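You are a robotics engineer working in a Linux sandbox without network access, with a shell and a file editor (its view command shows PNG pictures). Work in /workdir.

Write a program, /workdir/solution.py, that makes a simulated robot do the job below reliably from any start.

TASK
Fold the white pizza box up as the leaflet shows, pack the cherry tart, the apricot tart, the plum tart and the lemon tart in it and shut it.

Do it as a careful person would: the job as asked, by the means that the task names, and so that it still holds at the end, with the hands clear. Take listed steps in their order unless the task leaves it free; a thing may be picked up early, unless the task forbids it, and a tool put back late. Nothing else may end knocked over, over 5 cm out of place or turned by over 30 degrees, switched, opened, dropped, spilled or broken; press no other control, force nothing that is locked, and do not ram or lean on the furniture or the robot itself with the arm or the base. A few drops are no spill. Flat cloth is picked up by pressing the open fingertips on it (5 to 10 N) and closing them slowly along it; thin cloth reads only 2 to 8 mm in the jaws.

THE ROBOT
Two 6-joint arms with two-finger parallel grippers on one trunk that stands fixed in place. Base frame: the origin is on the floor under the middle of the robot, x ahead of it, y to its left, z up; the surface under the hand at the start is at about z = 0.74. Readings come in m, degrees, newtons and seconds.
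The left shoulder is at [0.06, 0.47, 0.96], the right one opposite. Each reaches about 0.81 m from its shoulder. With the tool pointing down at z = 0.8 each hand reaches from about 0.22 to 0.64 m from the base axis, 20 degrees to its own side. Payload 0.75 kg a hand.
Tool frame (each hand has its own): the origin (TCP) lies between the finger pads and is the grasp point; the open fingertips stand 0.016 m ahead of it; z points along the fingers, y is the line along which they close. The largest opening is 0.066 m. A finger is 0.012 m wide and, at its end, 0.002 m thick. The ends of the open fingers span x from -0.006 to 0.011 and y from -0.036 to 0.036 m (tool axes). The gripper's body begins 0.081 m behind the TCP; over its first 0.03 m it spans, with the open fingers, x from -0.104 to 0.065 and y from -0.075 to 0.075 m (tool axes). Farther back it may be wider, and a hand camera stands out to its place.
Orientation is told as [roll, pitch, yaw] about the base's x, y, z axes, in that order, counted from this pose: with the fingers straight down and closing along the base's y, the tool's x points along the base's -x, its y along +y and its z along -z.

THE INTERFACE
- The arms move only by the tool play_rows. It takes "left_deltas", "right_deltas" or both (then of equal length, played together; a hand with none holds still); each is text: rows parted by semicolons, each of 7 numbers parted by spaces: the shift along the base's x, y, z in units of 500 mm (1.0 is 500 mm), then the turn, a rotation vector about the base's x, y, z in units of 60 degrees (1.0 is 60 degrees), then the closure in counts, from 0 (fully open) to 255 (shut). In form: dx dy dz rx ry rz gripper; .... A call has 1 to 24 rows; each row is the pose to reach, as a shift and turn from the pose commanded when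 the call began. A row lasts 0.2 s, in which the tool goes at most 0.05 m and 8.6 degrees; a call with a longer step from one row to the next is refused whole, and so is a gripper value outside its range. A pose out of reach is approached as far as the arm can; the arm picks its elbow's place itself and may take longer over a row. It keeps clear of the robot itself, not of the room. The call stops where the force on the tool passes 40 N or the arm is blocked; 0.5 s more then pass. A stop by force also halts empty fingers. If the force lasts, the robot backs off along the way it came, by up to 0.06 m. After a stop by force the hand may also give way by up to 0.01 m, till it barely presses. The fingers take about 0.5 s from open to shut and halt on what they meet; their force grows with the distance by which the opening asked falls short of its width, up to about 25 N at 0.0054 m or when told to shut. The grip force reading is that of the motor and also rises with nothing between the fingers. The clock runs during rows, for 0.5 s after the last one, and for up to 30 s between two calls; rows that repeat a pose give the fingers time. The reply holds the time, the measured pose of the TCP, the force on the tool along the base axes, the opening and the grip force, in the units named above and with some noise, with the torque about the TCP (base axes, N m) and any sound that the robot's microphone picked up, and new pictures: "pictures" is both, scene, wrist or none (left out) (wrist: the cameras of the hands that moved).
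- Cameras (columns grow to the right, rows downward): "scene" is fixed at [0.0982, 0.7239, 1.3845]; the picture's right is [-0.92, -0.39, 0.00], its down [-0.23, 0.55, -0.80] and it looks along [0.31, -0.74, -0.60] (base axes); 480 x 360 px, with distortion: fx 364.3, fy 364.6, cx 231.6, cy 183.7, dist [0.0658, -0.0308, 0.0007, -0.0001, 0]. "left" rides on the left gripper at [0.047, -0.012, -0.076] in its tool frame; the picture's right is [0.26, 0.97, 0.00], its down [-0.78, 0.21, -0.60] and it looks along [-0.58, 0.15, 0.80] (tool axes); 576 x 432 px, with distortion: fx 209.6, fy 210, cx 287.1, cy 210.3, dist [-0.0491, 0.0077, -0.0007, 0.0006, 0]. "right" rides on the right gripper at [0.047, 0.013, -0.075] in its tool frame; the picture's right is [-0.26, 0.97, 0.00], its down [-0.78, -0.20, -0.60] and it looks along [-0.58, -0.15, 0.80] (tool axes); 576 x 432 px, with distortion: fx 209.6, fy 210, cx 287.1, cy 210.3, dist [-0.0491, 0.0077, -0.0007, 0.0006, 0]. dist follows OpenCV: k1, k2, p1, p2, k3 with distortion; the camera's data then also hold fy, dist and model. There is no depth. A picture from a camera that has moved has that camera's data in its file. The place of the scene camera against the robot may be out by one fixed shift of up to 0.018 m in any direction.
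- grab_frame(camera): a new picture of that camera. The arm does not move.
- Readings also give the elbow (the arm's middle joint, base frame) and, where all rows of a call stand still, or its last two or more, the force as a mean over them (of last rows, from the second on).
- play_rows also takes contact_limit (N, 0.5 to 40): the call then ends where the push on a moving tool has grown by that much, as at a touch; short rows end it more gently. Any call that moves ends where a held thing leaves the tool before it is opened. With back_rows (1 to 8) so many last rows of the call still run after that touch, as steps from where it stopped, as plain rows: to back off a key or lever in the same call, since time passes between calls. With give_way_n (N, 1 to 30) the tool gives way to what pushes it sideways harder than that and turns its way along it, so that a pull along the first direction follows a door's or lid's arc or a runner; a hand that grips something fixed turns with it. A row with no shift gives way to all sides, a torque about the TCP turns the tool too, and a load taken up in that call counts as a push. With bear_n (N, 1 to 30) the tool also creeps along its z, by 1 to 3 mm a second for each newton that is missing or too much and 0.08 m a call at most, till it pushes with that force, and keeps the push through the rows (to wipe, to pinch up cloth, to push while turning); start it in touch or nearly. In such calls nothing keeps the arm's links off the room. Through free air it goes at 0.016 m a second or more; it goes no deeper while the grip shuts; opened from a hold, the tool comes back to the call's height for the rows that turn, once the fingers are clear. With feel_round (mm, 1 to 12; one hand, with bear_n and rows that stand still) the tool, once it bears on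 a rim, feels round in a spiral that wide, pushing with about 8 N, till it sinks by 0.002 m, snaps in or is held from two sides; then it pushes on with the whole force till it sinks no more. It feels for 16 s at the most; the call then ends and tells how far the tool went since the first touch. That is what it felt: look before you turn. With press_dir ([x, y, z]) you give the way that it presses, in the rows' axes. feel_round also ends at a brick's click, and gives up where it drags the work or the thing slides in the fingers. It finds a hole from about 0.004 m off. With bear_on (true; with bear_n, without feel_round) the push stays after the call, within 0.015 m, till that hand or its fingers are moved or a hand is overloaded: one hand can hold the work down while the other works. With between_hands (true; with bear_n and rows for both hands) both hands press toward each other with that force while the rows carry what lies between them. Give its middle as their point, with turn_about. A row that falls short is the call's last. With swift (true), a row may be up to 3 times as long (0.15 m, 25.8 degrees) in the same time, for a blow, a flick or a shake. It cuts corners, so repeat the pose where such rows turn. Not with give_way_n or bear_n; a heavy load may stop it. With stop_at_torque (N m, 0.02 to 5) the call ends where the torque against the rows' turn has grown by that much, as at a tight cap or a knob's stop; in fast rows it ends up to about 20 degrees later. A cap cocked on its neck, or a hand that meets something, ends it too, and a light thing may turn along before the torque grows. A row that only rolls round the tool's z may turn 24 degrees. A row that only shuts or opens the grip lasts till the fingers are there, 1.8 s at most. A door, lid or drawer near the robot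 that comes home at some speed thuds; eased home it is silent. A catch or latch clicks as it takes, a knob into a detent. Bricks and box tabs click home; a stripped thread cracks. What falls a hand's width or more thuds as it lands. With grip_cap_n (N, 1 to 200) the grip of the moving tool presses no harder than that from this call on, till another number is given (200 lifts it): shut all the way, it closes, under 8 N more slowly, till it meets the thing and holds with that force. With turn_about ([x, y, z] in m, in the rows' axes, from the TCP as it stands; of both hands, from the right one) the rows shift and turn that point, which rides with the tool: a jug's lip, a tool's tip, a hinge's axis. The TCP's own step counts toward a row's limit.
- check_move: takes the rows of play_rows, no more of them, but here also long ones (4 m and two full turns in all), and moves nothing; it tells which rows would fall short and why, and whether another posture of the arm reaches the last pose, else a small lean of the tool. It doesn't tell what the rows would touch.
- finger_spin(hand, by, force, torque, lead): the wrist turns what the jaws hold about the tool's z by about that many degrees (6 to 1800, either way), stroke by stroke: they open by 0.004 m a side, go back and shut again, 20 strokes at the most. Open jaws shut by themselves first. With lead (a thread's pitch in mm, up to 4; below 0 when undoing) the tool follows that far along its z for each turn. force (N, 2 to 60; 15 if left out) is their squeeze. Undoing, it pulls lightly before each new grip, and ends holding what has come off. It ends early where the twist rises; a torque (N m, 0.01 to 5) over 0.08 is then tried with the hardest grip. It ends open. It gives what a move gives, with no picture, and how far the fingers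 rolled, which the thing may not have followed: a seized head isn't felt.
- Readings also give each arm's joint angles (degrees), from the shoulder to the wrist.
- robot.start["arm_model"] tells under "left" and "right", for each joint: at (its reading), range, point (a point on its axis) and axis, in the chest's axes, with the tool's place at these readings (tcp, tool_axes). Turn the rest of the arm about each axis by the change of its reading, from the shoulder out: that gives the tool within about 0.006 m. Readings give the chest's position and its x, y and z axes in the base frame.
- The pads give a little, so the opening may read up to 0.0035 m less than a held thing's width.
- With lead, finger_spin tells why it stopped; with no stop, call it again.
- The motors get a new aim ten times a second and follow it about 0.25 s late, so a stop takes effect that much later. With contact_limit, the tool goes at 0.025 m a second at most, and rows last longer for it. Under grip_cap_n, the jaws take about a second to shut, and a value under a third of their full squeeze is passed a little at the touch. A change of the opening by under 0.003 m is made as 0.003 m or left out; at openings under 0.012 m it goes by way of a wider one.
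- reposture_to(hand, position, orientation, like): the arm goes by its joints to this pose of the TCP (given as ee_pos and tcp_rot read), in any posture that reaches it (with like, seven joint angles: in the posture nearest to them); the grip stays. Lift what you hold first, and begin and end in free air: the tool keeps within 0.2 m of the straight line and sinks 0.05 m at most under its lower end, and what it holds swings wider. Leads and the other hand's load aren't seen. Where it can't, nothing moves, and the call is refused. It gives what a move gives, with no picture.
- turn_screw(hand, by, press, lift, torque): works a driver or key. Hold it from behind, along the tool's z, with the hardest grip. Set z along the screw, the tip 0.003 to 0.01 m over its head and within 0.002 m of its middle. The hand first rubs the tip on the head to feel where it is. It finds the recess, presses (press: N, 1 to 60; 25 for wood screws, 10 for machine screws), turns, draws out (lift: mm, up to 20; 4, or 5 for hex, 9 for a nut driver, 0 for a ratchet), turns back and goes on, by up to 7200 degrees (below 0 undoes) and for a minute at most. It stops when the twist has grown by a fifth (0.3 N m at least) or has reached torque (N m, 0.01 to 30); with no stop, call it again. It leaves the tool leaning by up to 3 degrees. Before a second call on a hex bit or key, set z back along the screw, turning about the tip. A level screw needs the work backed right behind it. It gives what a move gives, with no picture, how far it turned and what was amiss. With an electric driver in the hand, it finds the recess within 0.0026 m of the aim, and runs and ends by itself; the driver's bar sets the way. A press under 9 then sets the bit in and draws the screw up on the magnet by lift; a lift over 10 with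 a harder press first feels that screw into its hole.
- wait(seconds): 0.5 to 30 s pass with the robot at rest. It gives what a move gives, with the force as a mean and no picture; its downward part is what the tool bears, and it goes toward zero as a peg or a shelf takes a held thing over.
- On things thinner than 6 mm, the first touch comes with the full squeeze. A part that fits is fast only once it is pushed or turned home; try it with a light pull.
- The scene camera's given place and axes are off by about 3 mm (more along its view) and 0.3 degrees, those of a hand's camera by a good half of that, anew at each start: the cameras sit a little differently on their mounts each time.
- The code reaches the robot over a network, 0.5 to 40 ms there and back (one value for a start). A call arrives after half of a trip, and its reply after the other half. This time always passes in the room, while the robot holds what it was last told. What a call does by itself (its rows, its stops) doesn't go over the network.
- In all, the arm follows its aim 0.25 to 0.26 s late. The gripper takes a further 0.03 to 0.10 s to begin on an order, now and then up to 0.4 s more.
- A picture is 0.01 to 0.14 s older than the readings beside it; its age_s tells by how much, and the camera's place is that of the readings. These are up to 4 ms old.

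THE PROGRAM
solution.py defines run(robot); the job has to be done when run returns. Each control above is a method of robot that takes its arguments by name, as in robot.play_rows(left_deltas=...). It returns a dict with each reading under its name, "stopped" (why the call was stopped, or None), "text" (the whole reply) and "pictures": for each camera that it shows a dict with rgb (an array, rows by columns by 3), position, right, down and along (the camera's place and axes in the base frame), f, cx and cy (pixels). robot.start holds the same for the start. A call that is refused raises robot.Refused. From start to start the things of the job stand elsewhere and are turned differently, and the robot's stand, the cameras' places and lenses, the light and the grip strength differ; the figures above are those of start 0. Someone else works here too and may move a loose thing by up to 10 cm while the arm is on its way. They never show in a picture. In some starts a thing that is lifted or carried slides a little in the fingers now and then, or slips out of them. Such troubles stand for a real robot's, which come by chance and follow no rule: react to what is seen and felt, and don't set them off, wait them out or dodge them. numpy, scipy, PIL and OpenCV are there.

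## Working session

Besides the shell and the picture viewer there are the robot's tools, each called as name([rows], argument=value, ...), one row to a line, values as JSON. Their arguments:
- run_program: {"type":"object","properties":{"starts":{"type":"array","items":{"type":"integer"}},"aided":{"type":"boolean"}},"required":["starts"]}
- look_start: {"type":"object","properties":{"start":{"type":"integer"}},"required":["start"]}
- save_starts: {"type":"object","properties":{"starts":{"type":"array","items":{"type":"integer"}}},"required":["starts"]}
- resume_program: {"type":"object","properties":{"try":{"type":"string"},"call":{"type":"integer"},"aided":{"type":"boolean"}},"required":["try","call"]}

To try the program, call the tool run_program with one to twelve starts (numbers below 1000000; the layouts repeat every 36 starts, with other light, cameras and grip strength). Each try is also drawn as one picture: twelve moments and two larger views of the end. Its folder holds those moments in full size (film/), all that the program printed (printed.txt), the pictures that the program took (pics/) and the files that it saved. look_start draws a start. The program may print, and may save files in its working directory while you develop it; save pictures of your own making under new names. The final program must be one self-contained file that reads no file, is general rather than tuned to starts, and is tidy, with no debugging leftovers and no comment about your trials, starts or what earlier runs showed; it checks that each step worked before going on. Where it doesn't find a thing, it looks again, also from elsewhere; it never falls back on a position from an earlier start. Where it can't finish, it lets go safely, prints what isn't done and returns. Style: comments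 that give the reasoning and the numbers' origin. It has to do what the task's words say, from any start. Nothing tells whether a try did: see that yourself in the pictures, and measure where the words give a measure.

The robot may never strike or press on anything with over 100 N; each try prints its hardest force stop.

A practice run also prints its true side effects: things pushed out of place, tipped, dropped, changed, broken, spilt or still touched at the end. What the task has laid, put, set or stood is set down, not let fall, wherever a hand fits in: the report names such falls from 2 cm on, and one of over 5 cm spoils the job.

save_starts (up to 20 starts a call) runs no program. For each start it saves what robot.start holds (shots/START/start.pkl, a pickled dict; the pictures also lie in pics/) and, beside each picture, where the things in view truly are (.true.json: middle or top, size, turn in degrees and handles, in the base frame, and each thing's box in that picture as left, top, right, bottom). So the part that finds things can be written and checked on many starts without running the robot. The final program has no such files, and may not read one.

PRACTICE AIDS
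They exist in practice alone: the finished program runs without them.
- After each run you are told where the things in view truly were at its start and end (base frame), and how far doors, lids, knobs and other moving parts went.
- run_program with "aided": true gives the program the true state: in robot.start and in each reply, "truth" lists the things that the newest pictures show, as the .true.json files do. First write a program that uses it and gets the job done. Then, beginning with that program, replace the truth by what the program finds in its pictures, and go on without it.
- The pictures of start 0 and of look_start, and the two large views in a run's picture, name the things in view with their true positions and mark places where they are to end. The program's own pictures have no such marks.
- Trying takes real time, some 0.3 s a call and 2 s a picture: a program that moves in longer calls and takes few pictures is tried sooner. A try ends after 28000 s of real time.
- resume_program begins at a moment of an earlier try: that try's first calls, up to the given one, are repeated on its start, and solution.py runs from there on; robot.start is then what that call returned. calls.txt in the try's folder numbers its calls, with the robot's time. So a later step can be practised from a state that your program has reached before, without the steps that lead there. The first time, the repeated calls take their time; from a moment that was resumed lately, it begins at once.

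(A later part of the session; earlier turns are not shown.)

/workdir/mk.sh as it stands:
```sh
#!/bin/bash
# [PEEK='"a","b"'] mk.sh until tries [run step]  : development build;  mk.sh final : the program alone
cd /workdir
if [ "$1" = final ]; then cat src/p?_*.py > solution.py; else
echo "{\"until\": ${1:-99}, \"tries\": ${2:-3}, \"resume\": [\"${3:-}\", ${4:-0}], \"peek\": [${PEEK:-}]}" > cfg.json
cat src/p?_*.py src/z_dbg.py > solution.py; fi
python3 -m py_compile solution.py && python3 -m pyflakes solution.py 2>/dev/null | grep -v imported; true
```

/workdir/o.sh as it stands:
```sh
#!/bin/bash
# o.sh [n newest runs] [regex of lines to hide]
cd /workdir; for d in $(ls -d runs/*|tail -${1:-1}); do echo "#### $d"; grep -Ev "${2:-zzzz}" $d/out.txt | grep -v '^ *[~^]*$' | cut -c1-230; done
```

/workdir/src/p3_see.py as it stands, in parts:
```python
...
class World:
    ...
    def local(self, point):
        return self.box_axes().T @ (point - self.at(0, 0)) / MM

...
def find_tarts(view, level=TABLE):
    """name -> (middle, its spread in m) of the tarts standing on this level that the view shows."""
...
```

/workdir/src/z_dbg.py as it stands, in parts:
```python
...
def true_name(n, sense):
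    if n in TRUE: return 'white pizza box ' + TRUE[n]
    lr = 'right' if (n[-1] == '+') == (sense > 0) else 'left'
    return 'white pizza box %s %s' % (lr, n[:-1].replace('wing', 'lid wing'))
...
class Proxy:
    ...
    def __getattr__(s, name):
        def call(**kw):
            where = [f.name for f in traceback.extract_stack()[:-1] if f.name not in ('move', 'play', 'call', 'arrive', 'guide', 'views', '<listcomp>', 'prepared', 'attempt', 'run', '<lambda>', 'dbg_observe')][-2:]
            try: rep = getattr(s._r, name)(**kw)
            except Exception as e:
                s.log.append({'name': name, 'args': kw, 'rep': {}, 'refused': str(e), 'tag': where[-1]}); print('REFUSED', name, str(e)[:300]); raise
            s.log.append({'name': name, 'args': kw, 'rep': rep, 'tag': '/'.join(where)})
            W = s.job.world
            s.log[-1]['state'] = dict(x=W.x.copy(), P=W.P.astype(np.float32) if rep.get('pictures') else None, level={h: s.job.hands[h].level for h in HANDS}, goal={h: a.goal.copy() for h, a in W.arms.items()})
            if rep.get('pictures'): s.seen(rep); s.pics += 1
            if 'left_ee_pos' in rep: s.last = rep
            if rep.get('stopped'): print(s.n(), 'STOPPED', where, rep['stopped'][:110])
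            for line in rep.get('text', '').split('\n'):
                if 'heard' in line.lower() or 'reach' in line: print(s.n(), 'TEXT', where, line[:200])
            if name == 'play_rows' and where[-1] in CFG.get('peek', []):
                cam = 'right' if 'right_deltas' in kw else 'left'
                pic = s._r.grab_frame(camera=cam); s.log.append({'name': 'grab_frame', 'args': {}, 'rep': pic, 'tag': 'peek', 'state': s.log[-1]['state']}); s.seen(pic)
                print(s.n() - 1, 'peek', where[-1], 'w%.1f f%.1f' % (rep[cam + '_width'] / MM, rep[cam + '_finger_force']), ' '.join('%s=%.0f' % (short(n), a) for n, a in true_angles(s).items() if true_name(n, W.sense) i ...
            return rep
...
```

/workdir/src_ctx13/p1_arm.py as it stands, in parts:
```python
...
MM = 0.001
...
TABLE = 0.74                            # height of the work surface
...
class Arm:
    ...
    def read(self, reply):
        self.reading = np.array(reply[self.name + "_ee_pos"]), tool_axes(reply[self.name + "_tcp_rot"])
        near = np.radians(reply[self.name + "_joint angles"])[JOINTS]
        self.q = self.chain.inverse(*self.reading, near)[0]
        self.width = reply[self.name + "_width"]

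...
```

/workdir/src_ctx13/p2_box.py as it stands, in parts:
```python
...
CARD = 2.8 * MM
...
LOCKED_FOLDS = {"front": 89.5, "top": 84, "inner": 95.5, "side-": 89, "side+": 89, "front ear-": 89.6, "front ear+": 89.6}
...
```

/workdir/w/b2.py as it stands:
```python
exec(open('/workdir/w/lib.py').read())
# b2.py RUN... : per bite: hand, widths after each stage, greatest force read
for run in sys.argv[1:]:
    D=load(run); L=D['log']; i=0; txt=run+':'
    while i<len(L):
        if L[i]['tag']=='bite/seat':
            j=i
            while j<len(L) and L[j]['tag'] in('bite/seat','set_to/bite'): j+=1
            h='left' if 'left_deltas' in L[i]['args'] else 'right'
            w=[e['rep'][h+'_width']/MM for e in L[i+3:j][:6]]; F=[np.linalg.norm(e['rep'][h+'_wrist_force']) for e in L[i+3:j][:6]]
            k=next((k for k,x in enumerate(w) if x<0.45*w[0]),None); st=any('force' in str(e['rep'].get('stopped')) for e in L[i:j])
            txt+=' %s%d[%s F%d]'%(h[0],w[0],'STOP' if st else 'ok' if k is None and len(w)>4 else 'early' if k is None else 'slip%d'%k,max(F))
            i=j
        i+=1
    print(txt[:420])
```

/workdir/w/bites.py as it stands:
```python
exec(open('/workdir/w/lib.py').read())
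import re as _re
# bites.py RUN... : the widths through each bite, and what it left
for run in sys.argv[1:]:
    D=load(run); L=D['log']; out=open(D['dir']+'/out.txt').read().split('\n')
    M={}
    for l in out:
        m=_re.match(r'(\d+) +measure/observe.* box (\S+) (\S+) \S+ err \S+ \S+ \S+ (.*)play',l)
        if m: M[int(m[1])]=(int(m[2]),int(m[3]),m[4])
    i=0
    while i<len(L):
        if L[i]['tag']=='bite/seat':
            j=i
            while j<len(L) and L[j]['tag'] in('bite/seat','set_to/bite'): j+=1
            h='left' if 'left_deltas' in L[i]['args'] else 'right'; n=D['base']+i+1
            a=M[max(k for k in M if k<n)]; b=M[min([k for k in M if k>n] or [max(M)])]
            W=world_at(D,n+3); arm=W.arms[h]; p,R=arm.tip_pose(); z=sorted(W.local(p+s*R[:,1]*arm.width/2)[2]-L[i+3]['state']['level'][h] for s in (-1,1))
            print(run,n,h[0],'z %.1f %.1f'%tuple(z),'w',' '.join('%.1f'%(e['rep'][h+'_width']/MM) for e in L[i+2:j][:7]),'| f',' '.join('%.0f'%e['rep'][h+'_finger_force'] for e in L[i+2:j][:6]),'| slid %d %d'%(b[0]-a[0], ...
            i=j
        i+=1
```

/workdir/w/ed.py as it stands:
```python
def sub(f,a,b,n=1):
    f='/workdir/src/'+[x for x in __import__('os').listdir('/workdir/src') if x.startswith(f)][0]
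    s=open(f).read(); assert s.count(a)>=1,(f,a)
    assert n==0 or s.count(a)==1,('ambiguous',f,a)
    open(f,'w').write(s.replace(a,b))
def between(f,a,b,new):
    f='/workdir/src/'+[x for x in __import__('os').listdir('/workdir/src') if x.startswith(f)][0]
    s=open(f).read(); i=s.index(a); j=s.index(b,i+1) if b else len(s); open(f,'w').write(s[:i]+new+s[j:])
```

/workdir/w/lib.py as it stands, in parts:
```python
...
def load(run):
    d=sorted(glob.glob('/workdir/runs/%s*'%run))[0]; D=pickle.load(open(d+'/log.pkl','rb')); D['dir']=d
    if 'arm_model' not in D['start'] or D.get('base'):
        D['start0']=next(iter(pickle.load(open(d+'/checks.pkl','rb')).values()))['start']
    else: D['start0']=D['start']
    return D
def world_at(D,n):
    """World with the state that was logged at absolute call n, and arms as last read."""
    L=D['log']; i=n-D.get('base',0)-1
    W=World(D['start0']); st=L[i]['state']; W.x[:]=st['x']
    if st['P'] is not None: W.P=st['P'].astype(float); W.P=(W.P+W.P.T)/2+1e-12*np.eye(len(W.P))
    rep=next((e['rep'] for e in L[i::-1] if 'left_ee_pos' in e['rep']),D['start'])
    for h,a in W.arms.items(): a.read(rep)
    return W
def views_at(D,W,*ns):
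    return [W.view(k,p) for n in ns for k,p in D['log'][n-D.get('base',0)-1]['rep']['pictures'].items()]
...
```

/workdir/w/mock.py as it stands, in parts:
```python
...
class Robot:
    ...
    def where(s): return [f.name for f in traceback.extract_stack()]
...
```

```bash
cd /workdir && cat > w/e1.py <<'EOF'
exec(open('w/ed.py').read())
sub('z_dbg',"pic = s._r.grab_frame(camera=cam); s.log","pic = s._r.grab_frame(camera='right' if where[-1] == 'tuck_lid_in' else cam); s.log")
sub('z_dbg',"if true_name(n, W.sense) in s.fresh and a > 3))","if true_name(n, W.sense) in s.fresh and a > 3 and not (W.locked and n in LOCKED_FOLDS)), np.array(s.truth.get('white pizza box wall top', {}).get('centre', [0, 0]))[:2] / MM)")
EOF
python3 w/e1.py; PEEK='"tuck_lid_in"' ./mk.sh 99 1 111_start35 17
```

```text
(no output)
```

resume_program(try="111_start35", call=864, aided=true)

```text
start 35: the program ran to its end; ended at 1511 s after 52 calls; force stops 0; side effects: none; picture: runs/112_start35/film.png
truly, at the start (base frame, m): white pizza box middle [0.469, -0.01, 0.741], turned -1.0 degrees; cherry tart middle [0.325, 0.421, 0.751], turned -89.0 degrees; white pizza box inside top [0.469, -0.009, 0.743], turned -1.0 degrees; apricot tart middle [0.417, -0.323, 0.751], turned 71.0 degrees; plum tart middle [0.648, 0.419, 0.751], turned -123.0 degrees; lemon tart middle [0.547, -0.35, 0.751], turned 40.0 degrees; white pizza box left lid wing middle [0.366, 0.23, 0.741], turned to 0.0 degrees (shut 90.0, open 0.0); white pizza box left back ear middle [0.355, 0.111, 0.741], turned to 0.0 degrees (shut 90.0, open 0.0); white pizza box lid middle [0.472, 0.226, 0.741], turned to 0.0 degrees (shut 90.0, open 0.0); white pizza box back wall middle [0.47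, 0.11, 0.741], turned to -0.0 degrees (shut 90.0, open 0.0); white pizza box lid flap middle [0.473, 0.337, 0.741], turned to 0.0 degrees (shut 90.0, open 0.0); white pizza box left front ear middle [0.351, -0.131, 0.741], turned to -0.0 degrees (shut 90.0, open 0.0); white pizza box left side middle [0.353, -0.009, 0.741], turned to 0.0 degrees (shut 90.0, open 0.0); white pizza box right lid wing middle [0.578, 0.228, 0.741], turned to 0.0 degrees (shut 90.0, open 0.0); white pizza box right back ear middle [0.586, 0.108, 0.741], turned to 0.0 degrees (shut 90.0, open 0.0); white pizza box wall top middle [0.467, -0.159, 0.741], turned to -0.0 degrees (shut 90.0, open 0.0)
truly, at the end (base frame, m): white pizza box inside top [0.415, -0.039, 0.743], turned -1.0 degrees; white pizza box wall top middle [0.414, -0.134, 0.79], turned to 86.1 degrees (shut 90.0, open 0.0); white pizza box front wall middle [0.414, -0.137, 0.766], turned to 89.4 degrees (shut 90.0, open 0.0); white pizza box inner wall middle [0.414, -0.13, 0.766], turned to 93.0 degrees (shut 90.0, open 0.0)
truly, parts that move: white pizza box left lid wing turns from 90 (shut) to 0 (open) degrees: 0 at the start, 0 to 163.9 on the way, 88.8 at the end; white pizza box left back ear turns from 90 (shut) to 0 (open) degrees: 0 at the start, -7.3 to 166.2 on the way, 89.5 at the end; white pizza box lid turns from 90 (shut) to 0 (open) degrees: 0 at the start, -1.4 to 94.6 on the way, 94.6 at the end; white pizza box back wall turns from 90 (shut) to 0 (open) degrees: -0 at the start, -0.5 to 90.5 on the way, 87.5 at the end; white pizza box lid flap turns from 90 (shut) to 0 (open) degrees: 0 at the start, 0 to 102.6 on the way, 85.1 at the end; white pizza box left front ear turns from 90 (shut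) to 0 (open) degrees: -0 at the start, -7.2 to 147.5 on the way, 89.6 at the end; white pizza box left side turns from 90 (shut) to 0 (open) degrees: 0 at the start, 0 to 140.2 on the way, 89.6 at the end; white pizza box right lid wing turns from 90 (shut) to 0 (open) degrees: 0 at the start, 0 to 160.7 on the way, 87.8 at the end
```

```bash
cd /workdir && ./o.sh 1 | sed 's/tuck_lid_in//; s/w0.0 f[-0-9.]*//' | cut -c1-150
```

```text
#### runs/112_start35
== STEP 17 shutting the lid call 864 t1453 real 0 level -0.4 2.1 
867 peek   flap=40 be-=87 be+=89 [ 414. -136.]
870   /observe sr q0.98 box 419 -48 -0.9 err 4.4 -5.6 0.1 play 0.16
874 peek   back=82 lid=10 flap=40 wing-=89 be+=89 wing+=86 [ 414. -136.]
876 peek   back=90 lid=59 flap=40 wing-=89 be+=90 wing+=87 [ 414. -136.]
879   /observe sr q1.00 box 419 -46 -0.6 err 4.3 -4.4 0.4 lid=58.9~2(59.1) play 0.12
880 peek   back=90 lid=59 flap=40 wing-=89 wing+=87 [ 414. -136.]
882 peek   back=89 lid=68 flap=40 be-=90 wing-=89 be+=90 wing+=87 [ 414. -136.]
884 peek   back=90 lid=71 flap=40 be-=90 wing-=89 be+=90 wing+=87 [ 414. -136.]
886 peek   back=90 lid=67 flap=46 be-=90 wing-=89 be+=90 wing+=87 [ 414. -136.]
888 peek   back=88 lid=70 flap=75 be-=89 wing-=89 be+=89 wing+=87 [ 415. -136.]
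890 peek   back=85 lid=73 flap=87 be-=89 wing-=89 be+=89 wing+=87 [ 414. -135.]
892 peek   back=85 lid=74 flap=96 be-=89 wing-=89 be+=89 wing+=87 [ 414. -135.]
894 peek   back=89 lid=72 flap=103 be-=90 wing-=89 be+=90 wing+=87 [ 414. -135.]
896 peek   back=87 lid=87 flap=90 be-=89 wing-=89 be+=89 wing+=88 [ 414. -134.]
898 peek   back=88 lid=94 flap=85 be-=90 wing-=89 be+=90 wing+=88 [ 414. -134.]
900 peek   back=88 lid=95 flap=85 be-=90 wing-=89 be+=90 wing+=88 [ 414. -134.]
902 peek   back=88 lid=95 flap=85 be-=90 wing-=89 be+=90 wing+=88 [ 414. -134.]
904 peek   back=88 lid=95 flap=85 wing-=89 be+=90 wing+=88 [ 414. -134.]
906 peek   back=88 lid=95 flap=85 wing-=89 be+=90 wing+=88 [ 414. -134.]
908 peek   back=88 lid=95 flap=85 be-=90 wing-=89 be+=90 wing+=88 [ 414. -134.]
912   /observe slr q0.93 box 418 -45 -0.7 err 2.9 -3.6 0.3 back=87.3~1(87.5) lid=90.4~1(94.6) flap=85.7~4(85.1) be-=84.0~1(89.5) play 0.15
DONE 912 pics 7 real 35 {'front': 89, 'top': 86, 'inner': 93, 'back': 88, 'lid': 95, 'flap': 85, 'side-': 90, 'fe-': 90, 'be-': 90, 'wing-': 89, 'side
```

```bash
cd /workdir; sed -n '/^def arm_solids/,/^class /p' src/p3_see.py | head -30; python3 w/b2.py 111_start35 111_start17 111_start9; python3 w/bites.py 111_start35 | cut -c13-120 | sed -n '8,19p'
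```

```text
def arm_solids(arm):
    """Corner points of convex solids that cover an arm: those that its own camera may see, and the rest."""
    p, R, _, points = arm.true_pose(arm.q)
    jaws = [finger_corners(arm.width, s) for s in SIDES]
    if arm.opening == 0 and arm.width > 30 * MM:        # a tart is between them
        jaws.append(block((-22, 28), (-28, 28), (0, 22)))
    body = [block((-35, 35), (-70, 70), (-70, -125)), block((-110, 65), (-25, 25), (-75, -135)),
            block((-35, 35), (-35, 35), (-125, -225))]
    cube = block((-45, 45), (-45, 45), (-45, 45))
    links = [np.vstack([points[a] + cube, points[b] + cube]) for a, b in ((0, 1), (1, 2), (2, 4))]
    return [solid @ R.T + p for solid in jaws] + links[:2], [solid @ R.T + p for solid in body] + links[2:]


# The robot's own shelf, just over the table; in short lengths, since a long one bends in the lens
SHELF = [block((50, 178), (y, y + 110), (765, 810)) for y in range(-550, 550, 110)]
CELL = 3 * MM       # PLAN is a grid over all of the table that the arms can reach
PLAN = np.stack(np.meshgrid(np.arange(0.08, 0.82, CELL), np.arange(-0.74, 0.74, CELL), indexing="ij"), 2)


class View:
111_start35: r49[slip3 F26] r45[slip2 F24] r48[slip3 F20] r46[ok F30] r44[ok F22] r47[ok F24] r44[ok F25] r46[ok F23] l39[slip3 F22] l38[slip5 F30] l38[ok F28] l39[slip3 F19] l40[slip3 F19] l38[slip3 F15] l38[slip3 F14] l37[slip3 F18] l38[ok F23] l36[ok F24] l41[ok F19] l37[ok F24]
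111_start17: r47[slip2 F27] r46[ok F24] r44[ok F20] r46[slip5 F23] r45[ok F24] r45[ok F18] l38[slip4 F25] l39[ok F28] l35[slip3 F23] l38[ok F28] l36[ok F25] l39[ok F27] l35[ok F21]
111_start9: r47[slip3 F24] r46[ok F28] r44[ok F26] r46[ok F25] r44[ok F22] r46[ok F23] l38[slip3 F31] l38[slip5 F24] l37[ok F22] l38[ok F20] l38[ok F23] l38[ok F22] l37[ok F24]
327 r z 0.8 2.9 w 46.1 46.1 45.4 43.9 43.6 43.2 42.8 | f 0 0 10 12 17 16 | slid 0 0 ['inner=11.7~1(14.3)']
416 l z 0.8 2.7 w 39.6 39.6 39.2 38.9 0.0 | f 4 3 10 12 16 | slid 1 -1 ['wing+=0.7~1(0.1)']
430 l z 0.2 2.7 w 38.5 38.9 38.2 37.8 37.4 37.1 0.0 | f 2 1 9 12 16 16 | slid -30 1 ['wing+=12.7~1(14.4)']
489 l z 1.1 3.0 w 38.2 38.2 36.7 36.4 36.0 35.3 34.2 | f 0 0 10 12 11 11 | slid -1 -1 ['wing+=34.1~1(34.6)']
557 l z 0.6 2.7 w 39.6 39.2 39.2 38.9 0.0 | f 3 3 10 12 0 | slid 1 0 ['wing-=-0.3~1(0.0)']
571 l z 0.2 2.6 w 40.0 40.0 39.6 38.9 0.0 | f 4 3 10 12 0 | slid 7 -1 ['wing-=-1.0~1(0.0)']
585 l z -0.5 2.2 w 38.2 38.2 37.1 36.7 0.0 | f 1 0 10 12 0 | slid 7 -3 ['wing-=0.2~1(0.1)']
599 l z -0.9 1.8 w 38.5 38.2 36.7 35.3 0.0 | f 0 0 10 12 0 | slid 4 -1 ['wing-=-0.5~1(0.0)']
613 l z -0.8 2.1 w 37.8 37.4 36.0 35.6 0.0 | f 0 0 11 12 14 | slid 5 -1 ['wing-=0.1~1(0.0)']
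644 l z 0.2 2.2 w 38.2 38.5 38.2 37.8 37.4 37.4 36.4 | f 0 1 10 12 17 16 | slid 3 -2 ['wing-=23.0~1(23.7)']
660 l z 0.5 2.5 w 36.0 36.0 35.6 32.8 32.8 32.0 30.6 | f 1 0 10 11 12 11 | slid 2 -3 ['wing-=41.3~0(40.7)']
728 l z 0.9 2.9 w 41.0 41.0 40.7 40.3 36.4 36.4 36.0 | f 6 6 10 12 14 14 | slid 2 -9 ['flap=22.4~1(22.8)']
```

```bash
cd /workdir && for r in runs/11[01]*; do echo -n "$(basename $r | cut -c5-) $(sed -n '/== STEP 10/,/== STEP 11/p' $r/out.txt | grep -o 'flap=[^ ]*' | tail -1 | sed 's/.*(//; s/)//'), "; done; echo; cat > w/t5.py <<'EOF'
exec(open('/workdir/w/lib.py').read())
for d in sorted(glob.glob('/workdir/runs/11[01]*')):
    D=load(d.split('/')[-1]); L=D['log']; txt=d[-11:]
    for i,e in enumerate(L):
        if e['tag'].split('/')[0] in('shut','tuck_lid_in') and e['rep'].get('pictures'):
            W=world_at(D,i+1); v=views_at(D,W,i+1)[0]
            txt+=' %s%d'%(list(e['rep']['pictures'])[0][0],sum(np.abs(W.local(np.r_[m,TABLE])[:2]).max()<90 for m,_ in find_tarts(v,TABLE+CARD).values()))
    print(txt)
EOF
python3 w/t5.py; grep -n "VAGUE =" src/*.py
```

```text
start0 , start15 59.6, start17 , start23 42.0, start27 40.7, start29 40.9, start3 40.1, start4 40.3, start12 41.3, start13 49.4, start17 45.2, start26 41.6, start35 40.6, start6 50.2, start8 41.6, start9 41.8, 
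/110_start0
110_start15 s0 r3 s0 r3 s0 l0 r0
110_start17
110_start23 s0 r3 s0 r3 s0 l0 r0
110_start27 s2 r3 s0 r3 s0 l0 r0
110_start29 s0 r3 s0 r3 s0 l0 r0
/110_start3 s0 r3 s0 r3 s0 l0 r0
/110_start4 s0 r3 s0 r3 s0 l0 r0
111_start12 s0 r3 s0 r3 s0 l0 r0
111_start13 s0 r3 s0 r4 s0 l0 r0
111_start17 s4 r3 s0 r3 s0 l0 r0
111_start26 s1 r3 s0 r3 s0 l0 r0
111_start35 s0 r3 s0 r3 s0 l0 r3 s0 r3 s0 r3
/111_start6 s0 r3 s0 r3 s0 l0 r0
/111_start8 s0 r3 s0 r3 s0 l0 r0
/111_start9 s2 r3 s0 r3 s0 l0 r0
src/p3_see.py:124:VAGUE = 12              # a fold in more doubt than this (degrees) is looked for, not just corrected
```

```bash
cd /workdir && wc -l src/*.py && cat mk.sh && grep -n "def \|^class " src/p6_job.py
```

```text
   186 src/p1_arm.py
   127 src/p2_box.py
   510 src/p3_see.py
   333 src/p4_move.py
   344 src/p5_fold.py
   540 src/p6_job.py
    91 src/z_dbg.py
  2131 total
#!/bin/bash
# [PEEK='"a","b"'] mk.sh until tries [run step]  : development build;  mk.sh final : the program alone
cd /workdir
if [ "$1" = final ]; then cat src/p?_*.py > solution.py; else
echo "{\"until\": ${1:-99}, \"tries\": ${2:-3}, \"resume\": [\"${3:-}\", ${4:-0}], \"peek\": [${PEEK:-}]}" > cfg.json
cat src/p?_*.py src/z_dbg.py > solution.py; fi
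python3 -m py_compile solution.py && python3 -m pyflakes solution.py 2>/dev/null | grep -v imported; true
20:class Job(Rig):
21:    def __init__(self, robot):
28:    def lid_hand(self):
32:    def front_hand(self):
37:    def look_down(self, hand, point, z, lean=None):
42:    def find_blank(self):
58:    def calibrate(self):
77:    def find_box_again(self):
90:    def find_tart(self, name):
110:    def hand_for(self, point):
113:    def grasp_pose(self, hand, point, lean):
120:    def pick(self, hand, name, lean):
143:    def check_held(self, hand, name):
147:    def put(self, hand, name, pose, opening):
155:    def stations(self):
162:    def off_station(self):
165:    def way_to_go(self):
170:    def room(self, points):
181:    def handy(self, hand, point):
185:    def note_packed(self, name, point):
191:    def free_place(self, hand):
193:        def gaps(points):
201:    def clear_space(self):
225:    def drag_spots(self):
229:        def spot(y, walls, ys):
239:    def drag(self, press):
265:    def centre(self, slack=5):
281:    def raise_side(self, s):
286:    def fold_ears(self, end, farthest=135, rest=60):
297:    def fold_front(self):
321:    def crease_wing(self, s):
325:    def crease_flap(self):
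329:    def behind_lid(self, angle):
336:    def on_lid(self, gape, r, hand=None, lean=-35):
340:    def lid_slope(self):
343:    def get_behind_lid(self):
350:    def raise_lid(self):
355:        def on_wing(angle, opening=0):
386:    def pack(self, name):
399:        def goal():
419:    def lid_is_shut(self):
422:    def shut(self):
433:    def tuck_lid_in(self):
469:    def steps(self):
489:    def with_room(self, idle, step, *arguments, slack=12):
491:        def prepared():
501:    def let_go(self):
510:    def attempt(self, what, step, tries=8):
522:    def finish(self):
528:def run(robot):
```

```bash
cd /workdir && awk '/packing and shutting/,0' src/p6_job.py
```

```text
    # ---- packing and shutting

    def pack(self, name):
        world = self.world
        self.clear_space()
        if name in self.packed:
            return
        hand = self.hand_for(self.find_tart(name))
        other = self.front_hand if hand is self.lid_hand else self.lid_hand
        if abs(other.here().tip[1]) < 0.3:
            other.park()
        place = self.free_place(hand)
        lean = min(hand.best_lean((self.find_tart(name), GRASP_HEIGHT), (world.at(*place), GRASP_HEIGHT)), 20)
        self.pick(hand, name, lean)

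        def goal():
            return self.grasp_pose(hand, world.at(*place), lean).raised(CARD / MM).opened(0)

        # as low as can be: the one hand has to pass over the raised lid, the other over the front wall
        if hand is self.lid_hand:
            high = world.top() + 30
            way = [hand.here().raised(high - 30), goal().raised(high).shifted(world.towards(0, 0.12))]
        else:
            way = [hand.here().raised(38)]
        hand.arrive(*way, goal().raised(65), stride=25)
        self.check_held(hand, name)
        self.observe(hand.name, "scene")
        self.put(hand, name, goal(), 60)
        seen = find_tarts(self.views(hand.name)[0], TABLE + CARD)
        if name in seen:
            self.note_packed(name, seen[name][0])
        if name not in self.packed:
            raise Failed(f"the {name} tart is not seen in the box")
        hand.move(*[pose.opened(60) for pose in way[::-1]])

    def lid_is_shut(self):
        return self.world.doubt("lid") < VAGUE and self.world.angle("back") + self.world.angle("lid") > 177

    def shut(self):
        if self.lid_is_shut():
            return
        try:
            self.tuck_lid_in()
        except Failed:
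            # let go half way, the lid springs open, by how much is not known
            for name, angle, spread in (("back", 58, 18), ("lid", 50, 24), ("flap", 62, 14)):
                self.world.expect(name, angle, spread)
            raise

    def tuck_lid_in(self):
        """One hand lowers the lid while the other bends the flap in, past the inner wall."""
        world, hand, front = self.world, self.lid_hand, self.front_hand
        front.fly(front.pose(0, -190, 120, 24))
        front.move(front.pose(0, -190, 120, 24), cap=FULL_GRIP)
        self.observe("scene", front.name)
        self.get_behind_lid()
        hand.move(*map(self.behind_lid, np.linspace(self.lid_slope(), 90, 11)), stride=20)
        for name, angle, spread in (("back", 90, 2), ("lid", 59, 5)):
            world.expect(name, angle, spread)
        hand.arrive(*[self.on_lid(gape, np.interp(gape, (45, 65), (110, 150))) for gape in range(85, 29, -5)], stride=12)
        self.observe("scene", front.name)
        front.arrive(front.pose(0, -150, 118, 24), front.pose(0, -125, 92, 24), stride=20)
        hand.move(self.on_lid(22, 60).pressing(2), stride=8)
        # Leaning by 24 degrees, the flank of the fingers is upright and bears on the flap's edge.
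        # Each line: place of that flank, its push, the lid's gape and the press on the lid.
        for y, z, push, gape, press in ((-116, 91, 0, 22, 3), (-108, 88, 1, 22, 3), (-96, 70, 3, 22, 3), (-86, 66, 4, 22, 3),
                                        (-79, 63, 4, 22, 4), (-79, 57, 4, 15, 5), (-84, 55, 4, 9, 6), (-88, 56, 2, 3, 7)):
            aims = {front: front.pose(0, y - 2, z, 24)._replace(push=world.towards(0, push)), hand: self.on_lid(gape, 60).pressing(press)}
            self.move({h: [aim.shifted(h.bias)] for h, aim in aims.items()}, 5)
            for h, aim in aims.items():
                h.bias = h.bias + 0.6 * (aim.tip - h.here().tip)
        for name, angle in (("back", 87.5), ("lid", 93), ("flap", 86)):
            world.expect(name, angle, 4)
        front.move(front.pose(0, -104, 62, 24), front.pose(0, -104, 100, 24), stride=10)
        hand.move(hand.here(), hand.pose(0, 60, 90, -35), hand.pose(0, 160, 130, -35), stride=15)
        front.arrive(self.on_lid(12, 168, front, 24), stride=15)
        front.move(self.on_lid(2, 168, front, 24), self.on_lid(-1.5, 168, front, 24).pressing(3), stride=4)
        front.arrive(self.on_lid(3, 168, front, 24), front.pose(-30, -170, 120, 24), stride=15)
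        world.expect("lid", 80, 15)
        self.observe("scene", *HANDS)
        if not self.lid_is_shut():
            raise Failed("the lid does not stay shut")

    # ---- the whole

    def steps(self):
        """(what is to be done, how), in the leaflet's order."""
        yield "finding the blank", self.find_blank
        yield "learning how the arms stand", self.calibrate
        yield "placing the blank", self.centre
        for s in (1, -1):
            yield "raising the sides", self.with_room(self.lid_hand, self.raise_side, s, slack=5)
        yield "folding the back ears in", self.with_room(None, self.fold_ears, "back")
        yield "folding the front ears in", self.with_room(None, self.fold_ears, "front")
        yield "folding and locking the front wall", self.fold_front
        for s in (1, -1):
            yield "folding the lid's wings", self.with_room(self.front_hand, self.crease_wing, s, slack=11 if s > 0 else 18)
        yield "folding the lid's flap", self.with_room(self.front_hand, self.crease_flap, slack=18)
        # the back wall would jam under ears that rest much short of square
        yield "setting the back ears square", self.with_room(None, self.fold_ears, "back", 154, 86)
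        yield "raising the back wall and the lid", self.raise_lid
        for name in FILLINGS:
            yield f"packing the {name} tart", lambda name=name: self.pack(name)
        yield "shutting the lid", self.shut

    def with_room(self, idle, step, *arguments, slack=12):
        """The step, begun with the box at its station, the tarts clear and the idle hand parked."""
        def prepared():
            for hand in self.hands.values():
                hand.unhold()
            self.clear_space()
            self.centre(slack)
            if idle and abs(idle.here().tip[1]) < 0.38:
                idle.park()
            step(*arguments)
        return prepared

    def let_go(self):
        for hand in sorted(self.hands.values(), key=lambda hand: hand.pin):
            for _ in range(3):
                try:
                    hand.withdraw()
                    break
                except Failed as trouble:
                    print(f"While letting go: {trouble}.")

    def attempt(self, what, step, tries=8):
        for self.setbacks in range(tries):
            try:
                if self.setbacks and step != self.find_blank:
                    self.find_box_again()
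                step()
                return True
            except Failed as trouble:
                print(f"While {what}: {trouble}.")
                self.let_go()
        return False

    def finish(self):
        self.let_go()
        for hand in self.hands.values():
            hand.park()


def run(robot):
    job = Job(robot)
    steps = job.steps()
    for what, step in steps:
        if not job.attempt(what, step):
            print("Not done:", ", ".join(dict.fromkeys([what] + [what for what, _ in steps])) + ".")
            break
    else:
        print("The box is folded, packed and shut.")
    try:
        job.finish()
    except Failed as trouble:
        print(f"While clearing the hands: {trouble}.")
```

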